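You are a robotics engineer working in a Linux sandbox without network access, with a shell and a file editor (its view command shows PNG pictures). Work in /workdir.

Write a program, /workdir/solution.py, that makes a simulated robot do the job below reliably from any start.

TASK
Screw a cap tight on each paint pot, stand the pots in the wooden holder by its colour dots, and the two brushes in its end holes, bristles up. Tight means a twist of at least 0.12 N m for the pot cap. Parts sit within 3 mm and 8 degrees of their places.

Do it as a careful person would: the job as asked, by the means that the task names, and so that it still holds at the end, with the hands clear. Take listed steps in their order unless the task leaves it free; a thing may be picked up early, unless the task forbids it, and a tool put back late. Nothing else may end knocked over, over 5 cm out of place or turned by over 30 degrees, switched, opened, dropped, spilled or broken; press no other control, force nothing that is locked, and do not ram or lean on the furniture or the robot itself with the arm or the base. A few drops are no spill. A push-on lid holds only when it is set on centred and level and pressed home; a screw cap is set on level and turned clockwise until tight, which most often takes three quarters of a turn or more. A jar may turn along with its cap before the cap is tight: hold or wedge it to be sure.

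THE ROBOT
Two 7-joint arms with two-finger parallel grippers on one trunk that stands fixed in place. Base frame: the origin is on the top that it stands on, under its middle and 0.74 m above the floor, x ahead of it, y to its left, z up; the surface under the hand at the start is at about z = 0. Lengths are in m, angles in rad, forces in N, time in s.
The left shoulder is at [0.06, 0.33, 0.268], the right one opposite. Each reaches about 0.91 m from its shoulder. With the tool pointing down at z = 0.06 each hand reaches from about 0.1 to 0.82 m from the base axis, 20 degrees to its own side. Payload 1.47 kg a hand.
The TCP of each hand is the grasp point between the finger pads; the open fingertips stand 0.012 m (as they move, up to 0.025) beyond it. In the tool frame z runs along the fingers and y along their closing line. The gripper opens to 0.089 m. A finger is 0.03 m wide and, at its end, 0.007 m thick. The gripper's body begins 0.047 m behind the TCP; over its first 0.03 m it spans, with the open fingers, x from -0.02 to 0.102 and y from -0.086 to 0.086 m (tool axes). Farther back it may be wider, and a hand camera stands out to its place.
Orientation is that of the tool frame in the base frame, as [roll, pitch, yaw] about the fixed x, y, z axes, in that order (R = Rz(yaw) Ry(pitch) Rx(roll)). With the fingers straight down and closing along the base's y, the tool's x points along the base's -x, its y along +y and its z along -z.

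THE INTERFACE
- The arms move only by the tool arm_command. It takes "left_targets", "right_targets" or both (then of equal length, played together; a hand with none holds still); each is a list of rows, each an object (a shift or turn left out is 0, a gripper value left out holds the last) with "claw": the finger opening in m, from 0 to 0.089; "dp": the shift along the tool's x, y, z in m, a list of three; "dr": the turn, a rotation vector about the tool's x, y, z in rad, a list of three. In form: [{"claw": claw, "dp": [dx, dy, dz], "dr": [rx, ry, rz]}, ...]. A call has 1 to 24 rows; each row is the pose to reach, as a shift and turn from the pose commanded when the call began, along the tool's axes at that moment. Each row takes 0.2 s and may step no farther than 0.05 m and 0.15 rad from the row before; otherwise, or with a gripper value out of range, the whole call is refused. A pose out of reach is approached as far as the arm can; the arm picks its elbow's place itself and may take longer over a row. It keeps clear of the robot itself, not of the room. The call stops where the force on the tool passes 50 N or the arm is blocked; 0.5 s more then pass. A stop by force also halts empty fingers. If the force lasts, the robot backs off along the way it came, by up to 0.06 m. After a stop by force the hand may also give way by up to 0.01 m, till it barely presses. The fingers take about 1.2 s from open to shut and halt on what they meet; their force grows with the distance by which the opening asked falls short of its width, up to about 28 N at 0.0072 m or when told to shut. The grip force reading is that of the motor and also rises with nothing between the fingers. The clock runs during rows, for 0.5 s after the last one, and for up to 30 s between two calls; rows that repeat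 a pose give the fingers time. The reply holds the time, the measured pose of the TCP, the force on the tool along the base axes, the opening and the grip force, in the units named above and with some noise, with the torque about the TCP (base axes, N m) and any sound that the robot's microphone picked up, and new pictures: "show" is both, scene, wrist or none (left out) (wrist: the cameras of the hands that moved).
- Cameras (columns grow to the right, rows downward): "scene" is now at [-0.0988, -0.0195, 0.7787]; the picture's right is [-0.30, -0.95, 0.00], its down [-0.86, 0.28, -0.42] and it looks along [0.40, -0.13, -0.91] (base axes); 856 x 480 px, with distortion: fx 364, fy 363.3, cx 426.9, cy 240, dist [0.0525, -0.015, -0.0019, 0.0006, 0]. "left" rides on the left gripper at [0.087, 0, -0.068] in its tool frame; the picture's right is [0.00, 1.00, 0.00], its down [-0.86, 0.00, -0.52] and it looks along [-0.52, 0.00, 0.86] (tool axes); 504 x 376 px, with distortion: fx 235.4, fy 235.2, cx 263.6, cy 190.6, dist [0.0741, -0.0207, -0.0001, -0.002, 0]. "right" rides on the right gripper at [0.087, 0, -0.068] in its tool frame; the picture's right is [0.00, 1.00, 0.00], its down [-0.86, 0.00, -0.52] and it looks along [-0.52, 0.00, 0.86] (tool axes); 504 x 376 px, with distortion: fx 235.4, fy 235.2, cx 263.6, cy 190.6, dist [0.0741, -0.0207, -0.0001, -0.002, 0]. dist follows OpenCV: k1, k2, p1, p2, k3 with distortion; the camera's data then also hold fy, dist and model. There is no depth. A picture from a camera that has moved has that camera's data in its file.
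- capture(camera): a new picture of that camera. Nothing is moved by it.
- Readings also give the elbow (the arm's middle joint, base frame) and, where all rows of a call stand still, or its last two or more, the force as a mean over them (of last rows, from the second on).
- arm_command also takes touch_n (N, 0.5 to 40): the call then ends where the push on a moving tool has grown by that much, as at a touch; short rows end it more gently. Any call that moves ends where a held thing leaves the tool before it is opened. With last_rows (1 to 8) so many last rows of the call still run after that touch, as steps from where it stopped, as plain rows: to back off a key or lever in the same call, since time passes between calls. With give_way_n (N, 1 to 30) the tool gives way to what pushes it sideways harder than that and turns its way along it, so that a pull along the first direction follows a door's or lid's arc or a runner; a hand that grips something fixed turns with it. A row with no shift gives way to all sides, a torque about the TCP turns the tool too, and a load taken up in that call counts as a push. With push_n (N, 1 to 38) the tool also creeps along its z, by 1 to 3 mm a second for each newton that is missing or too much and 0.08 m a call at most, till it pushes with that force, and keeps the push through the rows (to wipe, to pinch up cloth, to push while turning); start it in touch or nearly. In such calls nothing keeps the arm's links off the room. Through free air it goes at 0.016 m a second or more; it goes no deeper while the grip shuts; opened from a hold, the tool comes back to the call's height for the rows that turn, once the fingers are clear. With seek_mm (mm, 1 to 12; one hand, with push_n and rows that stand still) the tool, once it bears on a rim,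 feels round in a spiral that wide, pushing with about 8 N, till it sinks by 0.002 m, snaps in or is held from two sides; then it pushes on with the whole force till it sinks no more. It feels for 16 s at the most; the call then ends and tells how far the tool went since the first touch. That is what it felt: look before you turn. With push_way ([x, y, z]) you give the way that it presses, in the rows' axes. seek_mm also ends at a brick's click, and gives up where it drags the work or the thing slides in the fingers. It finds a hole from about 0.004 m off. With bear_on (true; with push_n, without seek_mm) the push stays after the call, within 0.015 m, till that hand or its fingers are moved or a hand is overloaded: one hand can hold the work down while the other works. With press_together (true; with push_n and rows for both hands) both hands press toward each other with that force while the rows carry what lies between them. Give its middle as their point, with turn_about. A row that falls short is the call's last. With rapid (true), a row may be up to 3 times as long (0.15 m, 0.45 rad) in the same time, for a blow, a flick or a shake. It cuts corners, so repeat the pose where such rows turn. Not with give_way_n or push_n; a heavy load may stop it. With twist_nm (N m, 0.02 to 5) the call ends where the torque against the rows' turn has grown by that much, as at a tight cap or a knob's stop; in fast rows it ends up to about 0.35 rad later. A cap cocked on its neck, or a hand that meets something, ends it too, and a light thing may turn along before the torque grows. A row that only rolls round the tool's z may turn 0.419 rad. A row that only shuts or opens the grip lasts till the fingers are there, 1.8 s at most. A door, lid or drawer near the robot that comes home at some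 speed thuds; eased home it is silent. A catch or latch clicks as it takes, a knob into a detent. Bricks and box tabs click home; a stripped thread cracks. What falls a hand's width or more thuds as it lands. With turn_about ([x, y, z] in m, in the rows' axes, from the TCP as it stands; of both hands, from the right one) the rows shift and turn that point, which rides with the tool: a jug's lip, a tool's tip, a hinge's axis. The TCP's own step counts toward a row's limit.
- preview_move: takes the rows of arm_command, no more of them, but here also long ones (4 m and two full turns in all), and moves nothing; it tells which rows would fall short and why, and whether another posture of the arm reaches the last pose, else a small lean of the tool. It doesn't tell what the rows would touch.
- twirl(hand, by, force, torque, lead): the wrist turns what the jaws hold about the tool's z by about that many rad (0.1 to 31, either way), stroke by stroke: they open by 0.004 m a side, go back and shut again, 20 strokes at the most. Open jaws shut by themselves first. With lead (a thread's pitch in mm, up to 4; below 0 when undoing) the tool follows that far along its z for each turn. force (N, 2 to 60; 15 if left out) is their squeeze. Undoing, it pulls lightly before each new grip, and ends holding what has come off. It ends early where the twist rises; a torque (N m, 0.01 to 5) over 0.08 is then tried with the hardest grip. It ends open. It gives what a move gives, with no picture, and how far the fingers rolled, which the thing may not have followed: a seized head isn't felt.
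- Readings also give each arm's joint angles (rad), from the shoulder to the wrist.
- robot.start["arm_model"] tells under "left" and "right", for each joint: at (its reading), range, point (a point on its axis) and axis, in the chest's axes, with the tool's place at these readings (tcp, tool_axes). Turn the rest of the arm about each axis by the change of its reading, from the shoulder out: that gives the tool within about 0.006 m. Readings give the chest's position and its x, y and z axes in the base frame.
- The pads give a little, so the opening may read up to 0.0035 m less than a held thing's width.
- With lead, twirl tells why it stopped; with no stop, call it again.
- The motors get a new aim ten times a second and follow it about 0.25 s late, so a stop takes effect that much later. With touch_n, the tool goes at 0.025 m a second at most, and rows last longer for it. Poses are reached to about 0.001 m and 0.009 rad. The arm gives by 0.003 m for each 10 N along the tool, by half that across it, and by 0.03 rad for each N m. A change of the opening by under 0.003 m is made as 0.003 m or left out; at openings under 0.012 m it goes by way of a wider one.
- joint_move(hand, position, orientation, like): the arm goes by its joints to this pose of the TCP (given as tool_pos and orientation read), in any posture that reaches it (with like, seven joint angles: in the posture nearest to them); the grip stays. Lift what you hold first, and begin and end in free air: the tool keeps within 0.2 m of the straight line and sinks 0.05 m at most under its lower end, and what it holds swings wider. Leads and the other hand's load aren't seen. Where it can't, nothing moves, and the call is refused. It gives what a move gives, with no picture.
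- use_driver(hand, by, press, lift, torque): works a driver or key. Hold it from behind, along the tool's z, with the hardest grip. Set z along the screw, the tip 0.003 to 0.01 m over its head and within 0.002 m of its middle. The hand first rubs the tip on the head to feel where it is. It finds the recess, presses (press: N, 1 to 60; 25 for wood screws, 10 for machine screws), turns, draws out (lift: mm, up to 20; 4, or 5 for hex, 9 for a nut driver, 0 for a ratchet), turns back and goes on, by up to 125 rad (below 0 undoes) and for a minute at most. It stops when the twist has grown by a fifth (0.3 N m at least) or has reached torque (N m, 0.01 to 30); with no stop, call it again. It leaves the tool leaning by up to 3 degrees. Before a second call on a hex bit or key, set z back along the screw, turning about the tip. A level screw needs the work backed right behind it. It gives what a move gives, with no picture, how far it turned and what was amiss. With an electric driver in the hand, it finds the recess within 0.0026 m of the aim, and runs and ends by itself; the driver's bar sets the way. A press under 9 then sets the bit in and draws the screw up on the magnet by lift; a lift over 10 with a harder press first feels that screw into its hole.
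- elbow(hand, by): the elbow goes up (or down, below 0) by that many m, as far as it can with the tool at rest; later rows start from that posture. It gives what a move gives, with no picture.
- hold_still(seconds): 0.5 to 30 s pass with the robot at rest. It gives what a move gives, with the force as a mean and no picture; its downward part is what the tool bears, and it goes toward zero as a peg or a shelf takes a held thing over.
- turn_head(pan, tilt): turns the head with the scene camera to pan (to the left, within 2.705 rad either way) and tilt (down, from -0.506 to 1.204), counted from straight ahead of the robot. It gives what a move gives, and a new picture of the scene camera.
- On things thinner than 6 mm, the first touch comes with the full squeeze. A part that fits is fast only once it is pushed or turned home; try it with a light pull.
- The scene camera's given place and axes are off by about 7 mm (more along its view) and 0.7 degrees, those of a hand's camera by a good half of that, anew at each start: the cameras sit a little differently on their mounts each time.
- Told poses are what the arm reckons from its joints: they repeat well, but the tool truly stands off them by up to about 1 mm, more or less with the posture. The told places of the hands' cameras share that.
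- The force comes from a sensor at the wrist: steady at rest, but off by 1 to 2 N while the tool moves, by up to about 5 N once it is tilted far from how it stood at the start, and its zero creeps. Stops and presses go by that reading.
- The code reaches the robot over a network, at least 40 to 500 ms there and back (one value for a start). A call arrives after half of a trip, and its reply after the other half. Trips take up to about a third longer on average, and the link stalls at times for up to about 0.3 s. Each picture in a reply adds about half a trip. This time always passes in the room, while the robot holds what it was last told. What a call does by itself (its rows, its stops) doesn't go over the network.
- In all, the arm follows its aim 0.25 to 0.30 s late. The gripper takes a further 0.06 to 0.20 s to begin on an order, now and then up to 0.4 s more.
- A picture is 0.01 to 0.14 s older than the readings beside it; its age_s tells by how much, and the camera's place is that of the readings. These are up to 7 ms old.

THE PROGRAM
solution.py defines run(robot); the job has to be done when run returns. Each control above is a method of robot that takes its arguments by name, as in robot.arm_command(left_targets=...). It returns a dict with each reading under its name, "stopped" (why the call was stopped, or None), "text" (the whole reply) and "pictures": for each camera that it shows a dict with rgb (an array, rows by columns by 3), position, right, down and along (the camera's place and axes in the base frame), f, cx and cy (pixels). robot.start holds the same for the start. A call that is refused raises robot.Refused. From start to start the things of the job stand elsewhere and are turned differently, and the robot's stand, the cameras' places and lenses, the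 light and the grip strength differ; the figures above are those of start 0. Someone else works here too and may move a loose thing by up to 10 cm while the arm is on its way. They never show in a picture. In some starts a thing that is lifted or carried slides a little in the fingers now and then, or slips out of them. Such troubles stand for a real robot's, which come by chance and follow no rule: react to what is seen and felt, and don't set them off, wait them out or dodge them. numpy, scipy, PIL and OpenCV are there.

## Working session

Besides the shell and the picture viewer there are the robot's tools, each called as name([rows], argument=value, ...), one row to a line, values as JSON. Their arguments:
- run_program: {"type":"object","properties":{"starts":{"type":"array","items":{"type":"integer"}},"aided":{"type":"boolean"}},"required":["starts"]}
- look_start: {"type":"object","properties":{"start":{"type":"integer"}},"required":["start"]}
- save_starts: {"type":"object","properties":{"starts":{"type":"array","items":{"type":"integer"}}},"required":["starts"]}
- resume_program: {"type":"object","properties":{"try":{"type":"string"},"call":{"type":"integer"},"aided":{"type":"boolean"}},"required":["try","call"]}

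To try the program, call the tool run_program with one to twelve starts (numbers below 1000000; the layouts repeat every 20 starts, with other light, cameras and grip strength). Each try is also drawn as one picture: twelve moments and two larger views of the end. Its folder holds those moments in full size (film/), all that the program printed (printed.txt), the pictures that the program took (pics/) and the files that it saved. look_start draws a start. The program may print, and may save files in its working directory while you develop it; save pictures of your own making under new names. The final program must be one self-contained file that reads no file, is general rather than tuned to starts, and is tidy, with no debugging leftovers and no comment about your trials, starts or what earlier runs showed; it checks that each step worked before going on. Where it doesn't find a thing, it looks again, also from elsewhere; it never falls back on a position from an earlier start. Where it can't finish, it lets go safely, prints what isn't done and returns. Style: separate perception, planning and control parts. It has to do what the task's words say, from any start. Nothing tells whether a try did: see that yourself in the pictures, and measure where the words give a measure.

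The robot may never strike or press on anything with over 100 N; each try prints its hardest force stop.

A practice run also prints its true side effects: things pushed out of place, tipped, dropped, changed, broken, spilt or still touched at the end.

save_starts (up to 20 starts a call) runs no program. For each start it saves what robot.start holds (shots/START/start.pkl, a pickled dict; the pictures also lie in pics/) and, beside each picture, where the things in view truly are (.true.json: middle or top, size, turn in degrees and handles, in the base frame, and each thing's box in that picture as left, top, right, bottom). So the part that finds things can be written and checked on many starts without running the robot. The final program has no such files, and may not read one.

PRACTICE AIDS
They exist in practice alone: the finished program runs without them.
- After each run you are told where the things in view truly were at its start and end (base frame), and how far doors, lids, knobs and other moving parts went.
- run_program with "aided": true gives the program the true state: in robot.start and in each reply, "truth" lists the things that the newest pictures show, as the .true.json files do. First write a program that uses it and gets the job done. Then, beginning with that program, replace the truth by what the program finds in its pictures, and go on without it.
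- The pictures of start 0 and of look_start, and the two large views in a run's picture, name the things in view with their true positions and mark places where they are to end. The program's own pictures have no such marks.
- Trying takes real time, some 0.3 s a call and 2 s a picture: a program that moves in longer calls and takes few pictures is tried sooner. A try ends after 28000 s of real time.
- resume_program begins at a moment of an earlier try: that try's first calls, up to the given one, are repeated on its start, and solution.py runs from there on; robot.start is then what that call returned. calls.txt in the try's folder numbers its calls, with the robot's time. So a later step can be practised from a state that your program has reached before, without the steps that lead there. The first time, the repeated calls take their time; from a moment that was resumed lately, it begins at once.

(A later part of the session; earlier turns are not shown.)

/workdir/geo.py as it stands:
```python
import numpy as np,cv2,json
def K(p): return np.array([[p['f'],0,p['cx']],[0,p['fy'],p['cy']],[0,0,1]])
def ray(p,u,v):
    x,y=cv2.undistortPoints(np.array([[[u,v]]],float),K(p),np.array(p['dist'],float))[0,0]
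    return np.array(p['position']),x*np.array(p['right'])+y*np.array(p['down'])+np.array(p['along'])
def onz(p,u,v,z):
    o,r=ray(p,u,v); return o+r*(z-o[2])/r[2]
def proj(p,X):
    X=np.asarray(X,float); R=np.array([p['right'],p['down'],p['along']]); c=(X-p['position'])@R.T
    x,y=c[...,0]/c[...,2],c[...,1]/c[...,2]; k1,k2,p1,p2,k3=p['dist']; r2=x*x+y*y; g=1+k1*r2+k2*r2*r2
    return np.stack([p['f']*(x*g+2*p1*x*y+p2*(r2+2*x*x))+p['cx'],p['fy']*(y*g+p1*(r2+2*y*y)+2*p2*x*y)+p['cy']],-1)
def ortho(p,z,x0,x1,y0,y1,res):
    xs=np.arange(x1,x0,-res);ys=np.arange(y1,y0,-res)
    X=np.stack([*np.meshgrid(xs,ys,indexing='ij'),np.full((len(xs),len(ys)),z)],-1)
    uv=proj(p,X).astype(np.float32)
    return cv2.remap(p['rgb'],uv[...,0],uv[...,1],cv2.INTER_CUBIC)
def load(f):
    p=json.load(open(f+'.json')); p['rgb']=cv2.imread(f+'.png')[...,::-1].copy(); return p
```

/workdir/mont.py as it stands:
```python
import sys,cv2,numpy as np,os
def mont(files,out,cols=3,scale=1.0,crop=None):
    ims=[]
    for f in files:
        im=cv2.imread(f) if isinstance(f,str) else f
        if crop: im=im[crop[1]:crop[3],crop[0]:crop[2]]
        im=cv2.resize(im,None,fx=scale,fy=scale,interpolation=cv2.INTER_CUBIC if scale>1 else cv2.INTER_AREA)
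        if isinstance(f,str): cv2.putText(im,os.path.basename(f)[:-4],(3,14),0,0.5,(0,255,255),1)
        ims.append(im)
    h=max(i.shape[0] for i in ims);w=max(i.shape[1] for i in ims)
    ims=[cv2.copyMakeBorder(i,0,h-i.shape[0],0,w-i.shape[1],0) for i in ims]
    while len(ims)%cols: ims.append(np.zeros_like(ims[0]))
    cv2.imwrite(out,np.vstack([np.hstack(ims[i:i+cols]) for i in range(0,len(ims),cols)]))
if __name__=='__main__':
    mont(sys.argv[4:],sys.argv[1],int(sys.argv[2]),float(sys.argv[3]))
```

View /workdir/view/m.png

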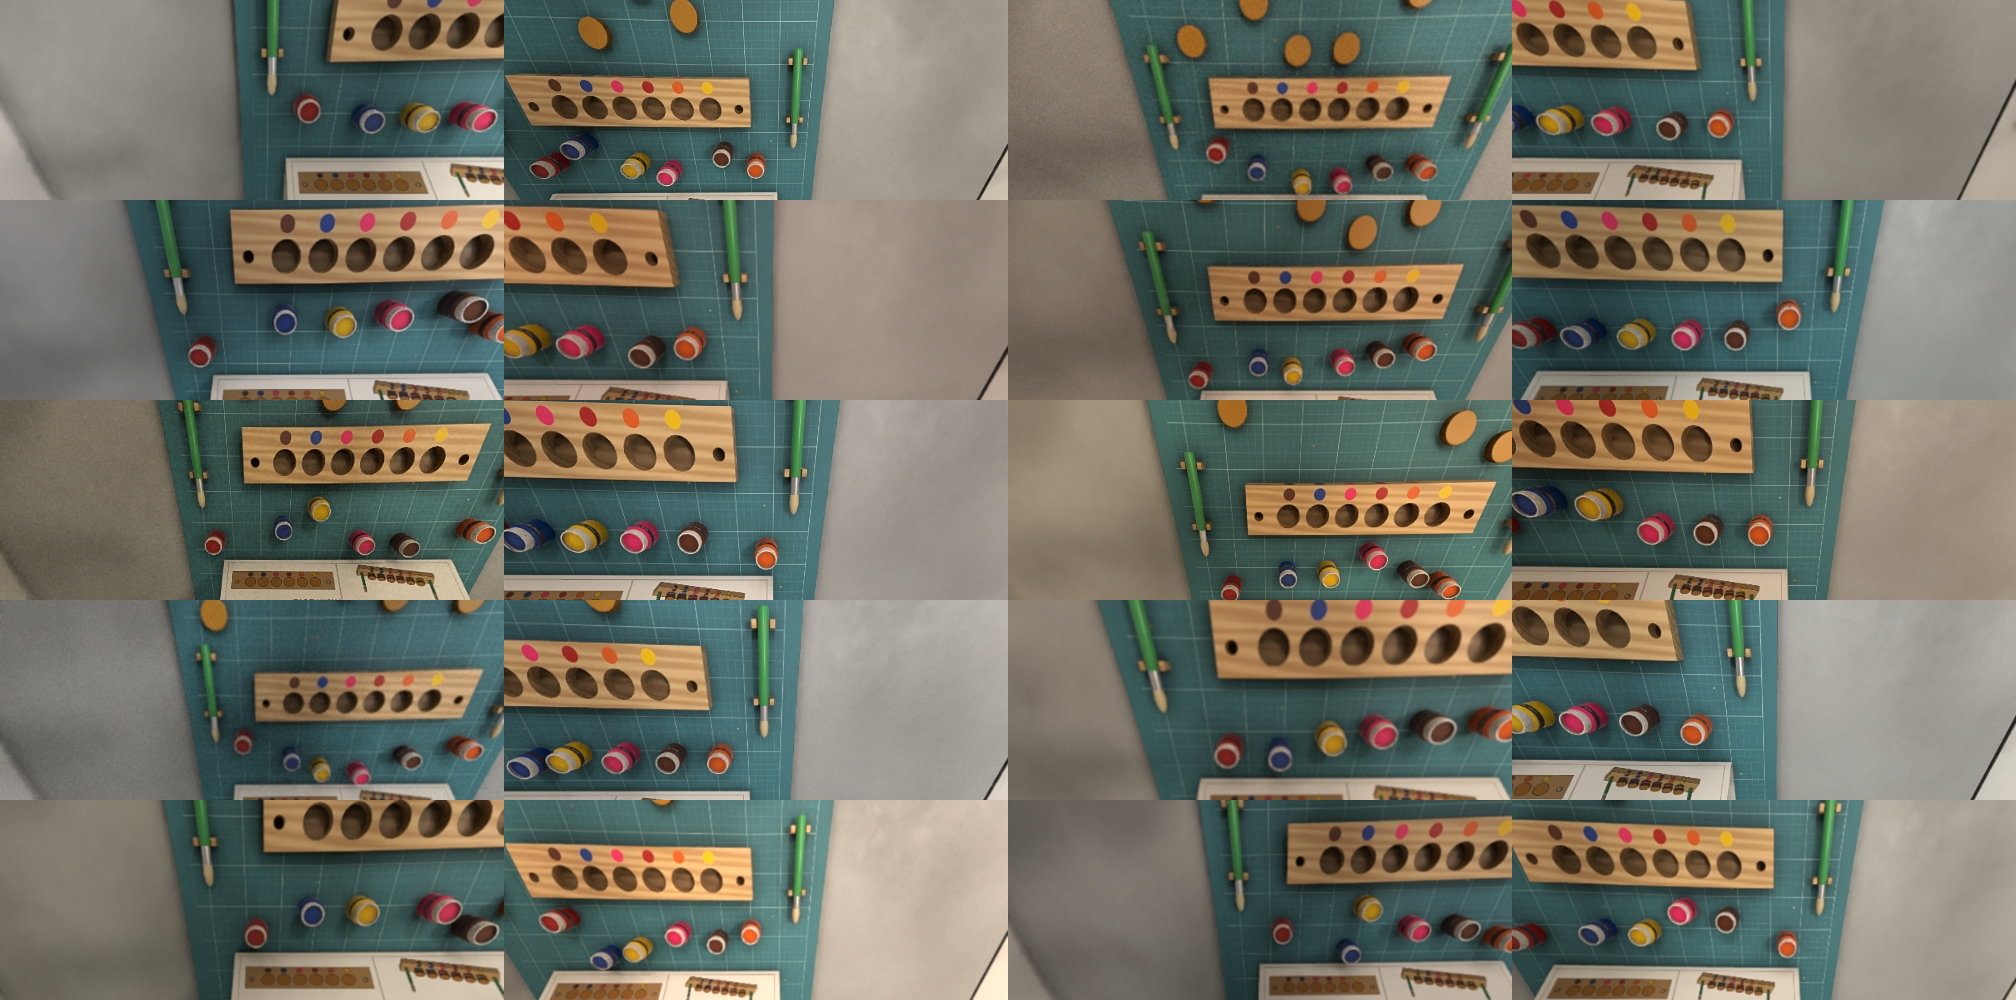

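```bash
mkdir -p /workdir/src && cd /workdir && cat > src/a_base.py <<'E'
"""Paint set: cap the six pots, stand them in the holder by colour, stand the brushes in its end holes.

Parts of this file:
  geometry    small helpers and the sizes of the kit and of the hand
  perception  pictures -> places of the holder, pots, caps and brushes
  planning    arm kinematics, clearances, choice of hand and grasp
  control     motion of one arm; the skills; the job
Lengths are in m, angles in rad, all in the robot's base frame unless said otherwise.
"""
import copy
import itertools
import math
from dataclasses import dataclass

import cv2
import numpy as np
from scipy.optimize import linear_sum_assignment
from scipy.spatial.transform import Rotation

# ======================================================================================
# Geometry
# ======================================================================================

X, Y, UP = np.eye(3)

MAT_TOP = 0.009
CAP_R, CAP_H = 0.017, 0.013
POT_R, POT_H = 0.016, 0.044
HOLDER_SIZE = np.array([0.068, 0.330, 0.024])
HOLDER_TOP = MAT_TOP + HOLDER_SIZE[2]


def unit(v):
    v = np.asarray(v, float)
    return v / (np.linalg.norm(v, axis=-1, keepdims=True) + 1e-12)


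def norm(v):
    return float(np.linalg.norm(v))


def wrap(angle):
    return (angle + math.pi) % math.tau - math.pi


def turn(vector):
    """Rotation matrix of a rotation vector."""
    return cv2.Rodrigues(np.asarray(vector, float))[0]


def turn_of(matrix):
    """Rotation vector of a rotation matrix."""
    return Rotation.from_matrix(matrix).as_rotvec()


def heading(azimuth):
    return np.array([math.cos(azimuth), math.sin(azimuth), 0.0])


def azimuth_of(v):
    return math.atan2(v[1], v[0])


def at_height(point, z):
    return np.array([point[0], point[1], z], float)


def apart(a, b):
    """Distance seen from above."""
    return math.hypot(a[0] - b[0], a[1] - b[1])


def angle_between(a, b):
    return math.acos(float(np.clip(unit(a) @ unit(b), -1.0, 1.0)))


def swing(a, b):
    """Rotation vector of the shortest turn that takes direction a to direction b."""
    return unit(np.cross(a, b)) * angle_between(a, b)


def across(axis):
    """Two unit vectors square to an axis and to each other."""
    u = unit(np.cross(Y if abs(axis[1]) < 0.9 else X, axis))
    return u, np.cross(axis, u)
E
cat > src/b_view.py <<'E'


# ======================================================================================
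# Perception
# ======================================================================================

MAT_RGB = np.array([55.0, 90.0, 97.0])       # the cutting mat serves as the white reference


class View:
    """One picture, colour-balanced, with the pose and lens of its camera."""

    def __init__(self, picture, mount=np.zeros(6)):
        self.focal = np.array([picture["f"], picture.get("fy", picture["f"])])
        self.centre = np.array([picture["cx"], picture["cy"]])
        self.dist = np.array(picture.get("dist", np.zeros(5)), float)
        self.told_pos = np.array(picture["position"], float)
        self.told_axes = np.array([picture[k] for k in ("right", "down", "along")], float)
        self.rgb = self._balanced(np.ascontiguousarray(picture["rgb"], np.uint8))
        self._mount(mount)

    @staticmethod
    def _balanced(rgb):
        hue, sat, val = cv2.split(cv2.cvtColor(rgb[::2, ::2], cv2.COLOR_RGB2HSV))
        mat = (hue > 76) & (hue < 104) & (sat > 55) & (val > 35)
        gain = MAT_RGB / np.median(rgb[::2, ::2][mat], axis=0) if mat.sum() > 500 else np.ones(3)
        return cv2.GaussianBlur((rgb * gain).astype(np.float32), (0, 0), 0.6)

    def _mount(self, mount):
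        self.pos = self.told_pos + mount[:3] @ self.told_axes
        self.axes = turn(mount[3:]) @ self.told_axes

    def remounted(self, mount):
        """The same picture with the camera shifted and turned (6 numbers, in its own axes)."""
        other = copy.copy(self)
        other._mount(mount)
        return other

    def project(self, points):
        """Pixels of points; those far outside the field of view land far outside the picture."""
        c = (np.asarray(points) - self.pos) @ self.axes.T
        depth = np.maximum(c[..., 2], 1e-4)
        x, y = c[..., 0] / depth, c[..., 1] / depth
        k1, k2, p1, p2, k3 = self.dist
        r2 = np.minimum(x * x + y * y, 3.0)
        gain = 1 + r2 * (k1 + r2 * (k2 + r2 * k3))
        x, y = np.clip(x, -3, 3), np.clip(y, -3, 3)
        lens = np.stack([x * gain + 2 * p1 * x * y + p2 * (r2 + 2 * x * x),
                         y * gain + p1 * (r2 + 2 * y * y) + 2 * p2 * x * y], -1)
        return lens * self.focal + self.centre

    def rays(self, pixels):
        lens = np.array([[self.focal[0], 0, self.centre[0]], [0, self.focal[1], self.centre[1]], [0, 0, 1]])
        flat = cv2.undistortPoints(np.asarray(pixels, float).reshape(-1, 1, 2), lens, self.dist)[:, 0]
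        return unit(np.c_[flat, np.ones(len(flat))] @ self.axes)

    def on_level(self, pixels, z):
        """Where the lines of sight through pixels meet the height z."""
        rays = self.rays(pixels)
        return self.pos + rays * ((z - self.pos[2]) / np.minimum(rays[:, 2:], -1e-3))

    def inside(self, pixels, margin=2):
        height, width = self.rgb.shape[:2]
        return np.all((pixels >= margin) & (pixels <= np.array([width, height]) - 1 - margin), axis=-1)

    def sample(self, pixels, image=None):
        """Values of the picture (or of an image of its size) at a 2-D array of pixels; 0 outside."""
        pixels = np.asarray(pixels, np.float32)
        return cv2.remap(self.rgb if image is None else image, pixels[..., 0], pixels[..., 1], cv2.INTER_LINEAR)

    def colours_at(self, points):
        return self.sample(self.project(points)[None])[0]


@dataclass
class Outline:
    """Points on the edges of a model, with the colour step to be expected across each."""
    points: np.ndarray
    along: np.ndarray        # direction of the edge
    inward: np.ndarray       # towards the side that the colour step leads to
    step: np.ndarray         # direction of that step in RGB
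    seen: np.ndarray         # False where the edge is hidden

    @staticmethod
    def join(parts):
        return Outline(*(np.concatenate([getattr(p, name) for p in parts])
                         for name in ("points", "along", "inward", "step", "seen")))

    def only(self, keep):
        self.seen = self.seen & keep
        return self


def circle(centre, axis, radius, step, count=36):
    u, v = across(axis)
    angles = (np.arange(count)[:, None] + 0.5) * math.tau / count
    out = np.cos(angles) * u + np.sin(angles) * v
    return Outline(centre + radius * out, np.cross(axis, out), -out,
                   np.tile(unit(step), (count, 1)), np.ones(count, bool))


def segment(a, b, inward, step, count):
    share = (np.arange(count)[:, None] + 0.5) / count
    return Outline(a + share * (b - a), np.tile(unit(b - a), (count, 1)), np.tile(inward, (count, 1)),
                   np.tile(unit(step), (count, 1)), np.ones(count, bool))


def flanks(a, b, radius, eye, step, count):
    """The two straight edges of the cylinder from a to b as seen from eye."""
    axis = unit(b - a)
    to_eye = (eye - a) - ((eye - a) @ axis) * axis
    cos = min(radius / max(norm(to_eye), 1e-6), 0.99)
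    sideways = np.cross(axis, unit(to_eye)) * math.sqrt(1 - cos * cos)
    outs = [cos * unit(to_eye) + sign * sideways for sign in (1, -1)]
    return Outline.join([segment(a + radius * out, b + radius * out, -out, step, count) for out in outs])


def find_edges(view, outline, reach):
    """Looks up to `reach` pixels to either side of each outline point for its colour step.

    Returns the pixel found, the edge's normal, the strength of the step and whether it could be looked for.
    """
    pixels = view.project(outline.points)
    along = unit(view.project(outline.points + 2e-4 * outline.along) - pixels)
    normal = along[:, ::-1] * [-1, 1]
    inward = view.project(outline.points + 2e-4 * outline.inward) - pixels
    normal *= np.where(np.sum(normal * inward, -1) < 0, -1, 1)[:, None]
    offsets = np.arange(-reach - 1.5, reach + 1.51, 0.5)
    line = pixels[:, None] + offsets[:, None] * normal[:, None]
    colours = sum(view.sample(line + shift * along[:, None]) for shift in (-1, 0, 1)) / 3
    profile = np.einsum("nkc,nc->nk", colours, outline.step)
    slope = (profile[:, 4:] - profile[:, :-4]) / 2
    offsets = offsets[2:-2]
    peak = (slope[:, 1:-1] >= slope[:, :-2]) & (slope[:, 1:-1] >= slope[:, 2:])
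    merit = slope[:, 1:-1] * peak * np.exp(-0.35 * (offsets[1:-1] / reach) ** 2)
    rows, best = np.arange(len(pixels)), merit.argmax(1) + 1
    before, top, after = (slope[rows, best + k] for k in (-1, 0, 1))
    shift = offsets[best] + 0.25 * np.clip((before - after) / np.minimum(before - 2 * top + after, -1e-6), -1, 1)
    usable = outline.seen & view.inside(pixels, reach + 3)
    return pixels + shift[:, None] * normal, normal, np.maximum(merit[rows, best - 1], 0), usable


@dataclass
class Fit:
    values: np.ndarray
    support: float           # share of the visible outline that lies on a matching edge
    count: int               # number of outline points that could be looked for
    error: float             # root mean square miss of the supporting points, in pixels


def fit_outline(model, start, spread, reaches=(6, 4, 2.5, 1.5), faint=2.0):
    """Moves a model until its outline lies on the edges in the pictures.

    model(values) gives a list of (view, outline); spread is how far each value is thought to be off.
    """
    start, spread = np.array(start, float), np.array(spread, float)
    values = start.copy()

    def pixels(v):
        return np.concatenate([view.project(outline.points) for view, outline in model(v)])

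    for reach in reaches:
        found, normal, strength, usable = (
            np.concatenate(part) for part in zip(*(find_edges(v, o, reach) for v, o in model(values))))
        trust = usable * np.clip((strength - faint) / (3 * faint), 0, 1)
        here = pixels(values)
        slopes = np.stack([np.sum((pixels(values + 1e-3 * nudge) - here) * normal, -1) / 1e-3
                           for nudge in np.diag(spread)], 1)
        miss = np.sum((found - here) * normal, -1)
        off, change = (values - start) / spread, np.zeros(len(values))
        for scale in (1.0, 0.5, 0.3, 0.2, 0.2):
            weight = trust / (1 + ((miss - slopes @ change) / (scale * reach)) ** 2) ** 2 / 0.7 ** 2
            weighted = slopes.T * weight
            change = np.linalg.solve(weighted @ slopes + np.eye(len(values)), weighted @ miss - off)
        values = values + change * spread
        miss = miss - slopes @ change
    good = (trust > 0) & (np.abs(miss) < 0.9)
    error = math.sqrt(np.mean(miss[good] ** 2)) if good.any() else math.inf
    return Fit(values, good.sum() / max(usable.sum(), 1), int(usable.sum()), error)
E
cat > t_hold.py <<'E'
exec(open('src/a_base.py').read()+open('src/b_view.py').read())
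import geo,glob
from mont import mont
np.set_printoptions(precision=2,suppress=True,linewidth=200)
v=View(geo.load('runs/009_start9/pics/081_right'))
xs=np.arange(0.41,0.30,-0.00025);ys=np.arange(0.11,-0.26,-0.00025)
P=np.stack([*np.meshgrid(xs,ys,indexing='ij'),np.full((len(xs),len(ys)),0.033)],-1)
im=np.clip(v.sample(v.project(P)),0,255).astype(np.uint8)[...,::-1].copy()
for y in np.arange(-0.16,0.17,0.02):
    for x in (-0.034,0,0.034): cv2.circle(im,(int((0.11+0.075-y)/0.00025),int((0.41-0.357-x)/0.00025)),2,(255,0,0),-1)
cv2.imwrite('view/m.png',im)
E
python3 t_hold.py
```

```text
(no output)
```

View /workdir/view/m.png

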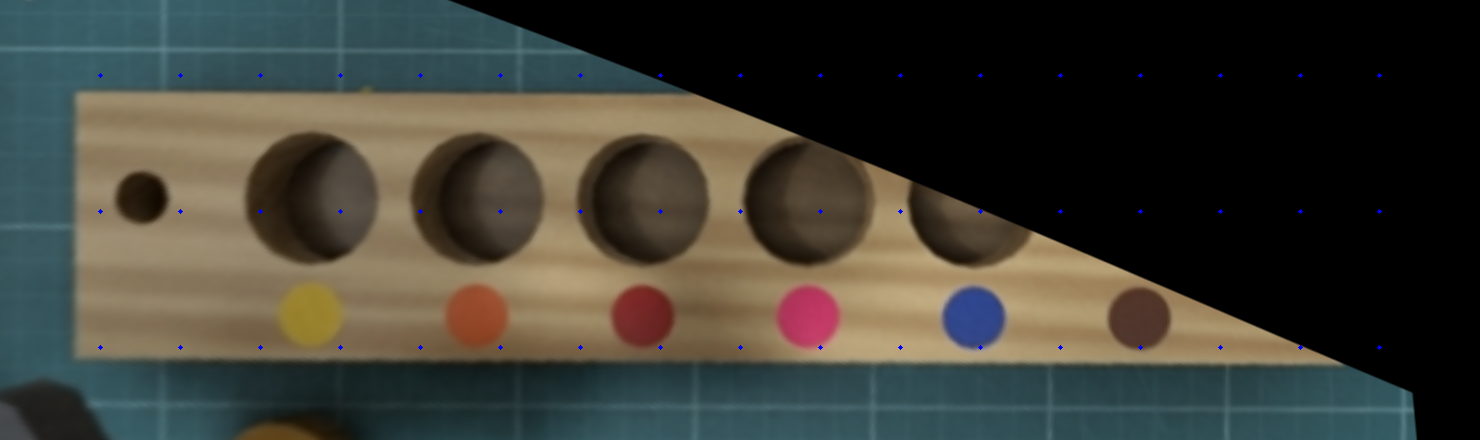

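```bash
cd /workdir && cat > t_hold.py <<'E'
exec(open('src/a_base.py').read()+open('src/b_view.py').read())
import geo,glob
np.set_printoptions(precision=2,suppress=True,linewidth=200)
DOTS=np.array([[230,190,40],[220,100,50],[160,40,45],[220,60,110],[50,70,160],[90,55,45]],float); WOOD=np.array([190,160,115.])
def outline(c,yaw,g):
    Rh,pitch,ox,dx,Rd,ey,ex,Re,L,W=g
    u,v=heading(yaw),heading(yaw+math.pi/2)
    parts=[]
    for i in range(6):
        y=(2.5-i)*pitch
        parts.append(circle(c+u*ox+v*y,UP,Rh,[-1,-1,-1],32))
        parts.append(circle(c+u*dx+v*y,UP,Rd,DOTS[i]-WOOD,16))
    for s in (1,-1):
        parts.append(circle(c+u*ex+s*v*ey,UP,Re,[-1,-1,-1],16))
        parts.append(segment(c+s*u*W/2+v*L/2,c+s*u*W/2-v*L/2,-s*u,[1,.6,.2],40))
        parts.append(segment(c+s*v*L/2+u*W/2,c+s*v*L/2-u*W/2,-s*v,[1,.6,.2],10))
    return Outline.join(parts)
g0=[0.017,0.042,0.007,-0.0225,0.008,0.148,0.007,0.0065,0.33,0.068]
for name,files,c in [('s9',['runs/009_start9/pics/%03d_right'%i for i in (67,68,71,75,81)]+['runs/005_start9/pics/%03d_right'%i for i in (0,2,6,7,12,18)],[0.357,-0.075]),
  ('s0',['runs/003_start0/pics/%03d_right'%i for i in (0,2,5,6,8,9,10,14)],[0.307,-0.125])]:
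    vs=[View(geo.load(f)) for f in files]
    def model(x):
        o=outline(x[6:9],x[9],x[10:]); return [(v.remounted(x[:6]),o) for v in vs]
    x0=np.r_[np.zeros(6),c,0.033,0,g0]
    f=fit_outline(model,x0,np.r_[[0.003]*3,[0.006]*3,0.002,0.002,0.001,0.01,[1e-5]*10],(14,10,7,5,3))
    f=fit_outline(model,f.values,np.r_[[0.003]*3,[0.006]*3,0.002,0.002,0.001,0.01,[1e-3]*10],(3,2,1.5,1.5))
    print(name,f.values*1e3,f.support,f.error)
    x=f.values
    for v in vs:
        vv=v.remounted(x[:6])
        h=fit_outline(lambda p:[(vv,outline(p[:3],p[3],x[10:]))],x[6:10],[0.003,0.003,0.003,0.01],(3,2,1.5))
        print('   ',(h.values-x[6:10])*1e3,round(h.support,2),h.count,round(h.error,2))
E
time python3 t_hold.py
```

```text
s9 [  1.74  -3.8   -4.73   0.13  -6.76   1.15 357.18 -75.59  31.53   0.89  16.69  41.99   7.07 -22.47   7.83 147.89   7.01   6.43 329.91  67.95] 0.8885341846235701 0.2840601955531276
    [ 0.08 -0.08  0.04  0.08] 0.99 321 0.19
    [-0.22  0.31  0.13  0.68] 1.0 358 0.12
    [ 0.13 -0.07  0.04  0.38] 0.99 353 0.16
    [-0.07  0.11  0.23  0.23] 0.99 378 0.18
    [ 0.02 -0.42  0.16 -0.99] 1.0 310 0.19
    [ 0.05 -0.07 -0.28  1.02] 1.0 420 0.17
    [ 0.05  0.04 -0.01  0.18] 0.91 301 0.24
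    [ 0.    0.09  0.04 -0.14] 0.73 383 0.24
    [ 0.05 -0.3  -0.66  0.48] 0.68 325 0.31
    [-0.05  0.   -0.05  0.27] 0.98 313 0.21
    [ 0.05  0.69  0.08 -0.88] 0.71 297 0.26
s0 [  -4.71   -0.95   -1.33   -2.56   -0.71    0.75  306.97 -124.27   31.88   -2.23   16.7    42.05    7.02  -22.46    7.84  148.12    6.99    6.49  330.06   68.02] 0.9211495946941783 0.30019975668410526
    [-0.26 -0.22 -0.4   0.98] 1.0 171 0.21
    [ 0.05  0.04 -0.15  0.8 ] 1.0 176 0.17
    [ 0.11  0.02  0.11 -1.1 ] 1.0 130 0.24
    [ 0.04  0.08 -0.21  0.73] 1.0 113 0.25
    [-0.06 -0.03 -0.1   0.16] 1.0 279 0.21
    [ 0.19  0.31 -0.33  1.2 ] 1.0 50 0.16
    [ 0.13  0.28 -0.21 -1.52] 1.0 152 0.24
    [ 0.23 -0.13  0.2  -1.97] 0.68 287 0.29
real	0m2.557s
user	0m3.833s
sys	0m0.092s
```

```bash
cd /workdir && ls -la && cat src/a_base.py && cat src/b_view.py
```

```text
total 108
drwxr-xr-x  9 agent agent  4096 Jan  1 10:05 .
drwxr-xr-x 22 root  root   4096 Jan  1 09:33 ..
drwxr-xr-x  2 agent agent  4096 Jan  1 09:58 __pycache__
-rw-r--r--  1 agent agent  2763 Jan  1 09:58 dev2.py
-rw-r--r--  1 agent agent  3066 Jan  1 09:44 devlib.py
-rw-r--r--  1 agent agent   708 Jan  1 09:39 dump.py
-rw-r--r--  1 agent agent 30274 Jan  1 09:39 dump.txt
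-rw-r--r--  1 agent agent  1082 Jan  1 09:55 geo.py
-rw-r--r--  1 agent agent  1491 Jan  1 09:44 kin.py
-rw-r--r--  1 agent agent   838 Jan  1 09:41 mont.py
drwxr-xr-x  2 agent agent  4096 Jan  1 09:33 pics
drwxr-xr-x 10 agent agent  4096 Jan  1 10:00 runs
drwxr-xr-x 22 agent agent  4096 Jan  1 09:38 shots
-rw-r--r--  1 agent agent   880 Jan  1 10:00 solution.py
drwxr-xr-x  2 agent agent  4096 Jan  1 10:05 src
drwxr-xr-x  3 agent agent  4096 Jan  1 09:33 start0
-rw-r--r--  1 agent agent   862 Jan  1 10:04 t_col.py
-rw-r--r--  1 agent agent  1863 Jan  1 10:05 t_hold.py
-rw-r--r--  1 agent agent  1361 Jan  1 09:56 t_ik.py
drwxr-xr-x  2 agent agent  4096 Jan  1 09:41 view
"""Paint set: cap the six pots, stand them in the holder by colour, stand the brushes in its end holes.

Parts of this file:
  geometry    small helpers and the sizes of the kit and of the hand
  perception  pictures -> places of the holder, pots, caps and brushes
  planning    arm kinematics, clearances, choice of hand and grasp
  control     motion of one arm; the skills; the job
Lengths are in m, angles in rad, all in the robot's base frame unless said otherwise.
"""
import copy
import itertools
import math
from dataclasses import dataclass

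import cv2
import numpy as np
from scipy.optimize import linear_sum_assignment
from scipy.spatial.transform import Rotation

# ======================================================================================
# Geometry
# ======================================================================================

X, Y, UP = np.eye(3)

MAT_TOP = 0.009
CAP_R, CAP_H = 0.017, 0.013
POT_R, POT_H = 0.016, 0.044
HOLDER_SIZE = np.array([0.068, 0.330, 0.024])
HOLDER_TOP = MAT_TOP + HOLDER_SIZE[2]


def unit(v):
    v = np.asarray(v, float)
    return v / (np.linalg.norm(v, axis=-1, keepdims=True) + 1e-12)


def norm(v):
    return float(np.linalg.norm(v))


def wrap(angle):
    return (angle + math.pi) % math.tau - math.pi


def turn(vector):
    """Rotation matrix of a rotation vector."""
    return cv2.Rodrigues(np.asarray(vector, float))[0]


def turn_of(matrix):
    """Rotation vector of a rotation matrix."""
    return Rotation.from_matrix(matrix).as_rotvec()


def heading(azimuth):
    return np.array([math.cos(azimuth), math.sin(azimuth), 0.0])


def azimuth_of(v):
    return math.atan2(v[1], v[0])


def at_height(point, z):
    return np.array([point[0], point[1], z], float)


def apart(a, b):
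    """Distance seen from above."""
    return math.hypot(a[0] - b[0], a[1] - b[1])


def angle_between(a, b):
    return math.acos(float(np.clip(unit(a) @ unit(b), -1.0, 1.0)))


def swing(a, b):
    """Rotation vector of the shortest turn that takes direction a to direction b."""
    return unit(np.cross(a, b)) * angle_between(a, b)


def across(axis):
    """Two unit vectors square to an axis and to each other."""
    u = unit(np.cross(Y if abs(axis[1]) < 0.9 else X, axis))
    return u, np.cross(axis, u)


# ======================================================================================
# Perception
# ======================================================================================

MAT_RGB = np.array([55.0, 90.0, 97.0])       # the cutting mat serves as the white reference


class View:
    """One picture, colour-balanced, with the pose and lens of its camera."""

    def __init__(self, picture, mount=np.zeros(6)):
        self.focal = np.array([picture["f"], picture.get("fy", picture["f"])])
        self.centre = np.array([picture["cx"], picture["cy"]])
        self.dist = np.array(picture.get("dist", np.zeros(5)), float)
        self.told_pos = np.array(picture["position"], float)
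        self.told_axes = np.array([picture[k] for k in ("right", "down", "along")], float)
        self.rgb = self._balanced(np.ascontiguousarray(picture["rgb"], np.uint8))
        self._mount(mount)

    @staticmethod
    def _balanced(rgb):
        hue, sat, val = cv2.split(cv2.cvtColor(rgb[::2, ::2], cv2.COLOR_RGB2HSV))
        mat = (hue > 76) & (hue < 104) & (sat > 55) & (val > 35)
        gain = MAT_RGB / np.median(rgb[::2, ::2][mat], axis=0) if mat.sum() > 500 else np.ones(3)
        return cv2.GaussianBlur((rgb * gain).astype(np.float32), (0, 0), 0.6)

    def _mount(self, mount):
        self.pos = self.told_pos + mount[:3] @ self.told_axes
        self.axes = turn(mount[3:]) @ self.told_axes

    def remounted(self, mount):
        """The same picture with the camera shifted and turned (6 numbers, in its own axes)."""
        other = copy.copy(self)
        other._mount(mount)
        return other

    def project(self, points):
        """Pixels of points; those far outside the field of view land far outside the picture."""
        c = (np.asarray(points) - self.pos) @ self.axes.T
        depth = np.maximum(c[..., 2], 1e-4)
        x, y = c[..., 0] / depth, c[..., 1] / depth
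        k1, k2, p1, p2, k3 = self.dist
        r2 = np.minimum(x * x + y * y, 3.0)
        gain = 1 + r2 * (k1 + r2 * (k2 + r2 * k3))
        x, y = np.clip(x, -3, 3), np.clip(y, -3, 3)
        lens = np.stack([x * gain + 2 * p1 * x * y + p2 * (r2 + 2 * x * x),
                         y * gain + p1 * (r2 + 2 * y * y) + 2 * p2 * x * y], -1)
        return lens * self.focal + self.centre

    def rays(self, pixels):
        lens = np.array([[self.focal[0], 0, self.centre[0]], [0, self.focal[1], self.centre[1]], [0, 0, 1]])
        flat = cv2.undistortPoints(np.asarray(pixels, float).reshape(-1, 1, 2), lens, self.dist)[:, 0]
        return unit(np.c_[flat, np.ones(len(flat))] @ self.axes)

    def on_level(self, pixels, z):
        """Where the lines of sight through pixels meet the height z."""
        rays = self.rays(pixels)
        return self.pos + rays * ((z - self.pos[2]) / np.minimum(rays[:, 2:], -1e-3))

    def inside(self, pixels, margin=2):
        height, width = self.rgb.shape[:2]
        return np.all((pixels >= margin) & (pixels <= np.array([width, height]) - 1 - margin), axis=-1)

    def sample(self, pixels, image=None):
        """Values of the picture (or of an image of its size) at a 2-D array of pixels; 0 outside."""
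        pixels = np.asarray(pixels, np.float32)
        return cv2.remap(self.rgb if image is None else image, pixels[..., 0], pixels[..., 1], cv2.INTER_LINEAR)

    def colours_at(self, points):
        return self.sample(self.project(points)[None])[0]


@dataclass
class Outline:
    """Points on the edges of a model, with the colour step to be expected across each."""
    points: np.ndarray
    along: np.ndarray        # direction of the edge
    inward: np.ndarray       # towards the side that the colour step leads to
    step: np.ndarray         # direction of that step in RGB
    seen: np.ndarray         # False where the edge is hidden

    @staticmethod
    def join(parts):
        return Outline(*(np.concatenate([getattr(p, name) for p in parts])
                         for name in ("points", "along", "inward", "step", "seen")))

    def only(self, keep):
        self.seen = self.seen & keep
        return self


def circle(centre, axis, radius, step, count=36):
    u, v = across(axis)
    angles = (np.arange(count)[:, None] + 0.5) * math.tau / count
    out = np.cos(angles) * u + np.sin(angles) * v
    return Outline(centre + radius * out, np.cross(axis, out), -out,
                   np.tile(unit(step), (count, 1)), np.ones(count, bool))


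def segment(a, b, inward, step, count):
    share = (np.arange(count)[:, None] + 0.5) / count
    return Outline(a + share * (b - a), np.tile(unit(b - a), (count, 1)), np.tile(inward, (count, 1)),
                   np.tile(unit(step), (count, 1)), np.ones(count, bool))


def flanks(a, b, radius, eye, step, count):
    """The two straight edges of the cylinder from a to b as seen from eye."""
    axis = unit(b - a)
    to_eye = (eye - a) - ((eye - a) @ axis) * axis
    cos = min(radius / max(norm(to_eye), 1e-6), 0.99)
    sideways = np.cross(axis, unit(to_eye)) * math.sqrt(1 - cos * cos)
    outs = [cos * unit(to_eye) + sign * sideways for sign in (1, -1)]
    return Outline.join([segment(a + radius * out, b + radius * out, -out, step, count) for out in outs])


def find_edges(view, outline, reach):
    """Looks up to `reach` pixels to either side of each outline point for its colour step.

    Returns the pixel found, the edge's normal, the strength of the step and whether it could be looked for.
    """
    pixels = view.project(outline.points)
    along = unit(view.project(outline.points + 2e-4 * outline.along) - pixels)
    normal = along[:, ::-1] * [-1, 1]
    inward = view.project(outline.points + 2e-4 * outline.inward) - pixels
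    normal *= np.where(np.sum(normal * inward, -1) < 0, -1, 1)[:, None]
    offsets = np.arange(-reach - 1.5, reach + 1.51, 0.5)
    line = pixels[:, None] + offsets[:, None] * normal[:, None]
    colours = sum(view.sample(line + shift * along[:, None]) for shift in (-1, 0, 1)) / 3
    profile = np.einsum("nkc,nc->nk", colours, outline.step)
    slope = (profile[:, 4:] - profile[:, :-4]) / 2
    offsets = offsets[2:-2]
    peak = (slope[:, 1:-1] >= slope[:, :-2]) & (slope[:, 1:-1] >= slope[:, 2:])
    merit = slope[:, 1:-1] * peak * np.exp(-0.35 * (offsets[1:-1] / reach) ** 2)
    rows, best = np.arange(len(pixels)), merit.argmax(1) + 1
    before, top, after = (slope[rows, best + k] for k in (-1, 0, 1))
    shift = offsets[best] + 0.25 * np.clip((before - after) / np.minimum(before - 2 * top + after, -1e-6), -1, 1)
    usable = outline.seen & view.inside(pixels, reach + 3)
    return pixels + shift[:, None] * normal, normal, np.maximum(merit[rows, best - 1], 0), usable


@dataclass
class Fit:
    values: np.ndarray
    support: float           # share of the visible outline that lies on a matching edge
    count: int               # number of outline points that could be looked for
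    error: float             # root mean square miss of the supporting points, in pixels


def fit_outline(model, start, spread, reaches=(6, 4, 2.5, 1.5), faint=2.0):
    """Moves a model until its outline lies on the edges in the pictures.

    model(values) gives a list of (view, outline); spread is how far each value is thought to be off.
    """
    start, spread = np.array(start, float), np.array(spread, float)
    values = start.copy()

    def pixels(v):
        return np.concatenate([view.project(outline.points) for view, outline in model(v)])

    for reach in reaches:
        found, normal, strength, usable = (
            np.concatenate(part) for part in zip(*(find_edges(v, o, reach) for v, o in model(values))))
        trust = usable * np.clip((strength - faint) / (3 * faint), 0, 1)
        here = pixels(values)
        slopes = np.stack([np.sum((pixels(values + 1e-3 * nudge) - here) * normal, -1) / 1e-3
                           for nudge in np.diag(spread)], 1)
        miss = np.sum((found - here) * normal, -1)
        off, change = (values - start) / spread, np.zeros(len(values))
        for scale in (1.0, 0.5, 0.3, 0.2, 0.2):
            weight = trust / (1 + ((miss - slopes @ change) / (scale * reach)) ** 2) ** 2 / 0.7 ** 2
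            weighted = slopes.T * weight
            change = np.linalg.solve(weighted @ slopes + np.eye(len(values)), weighted @ miss - off)
        values = values + change * spread
        miss = miss - slopes @ change
    good = (trust > 0) & (np.abs(miss) < 0.9)
    error = math.sqrt(np.mean(miss[good] ** 2)) if good.any() else math.inf
    return Fit(values, good.sum() / max(usable.sum(), 1), int(usable.sum()), error)
```

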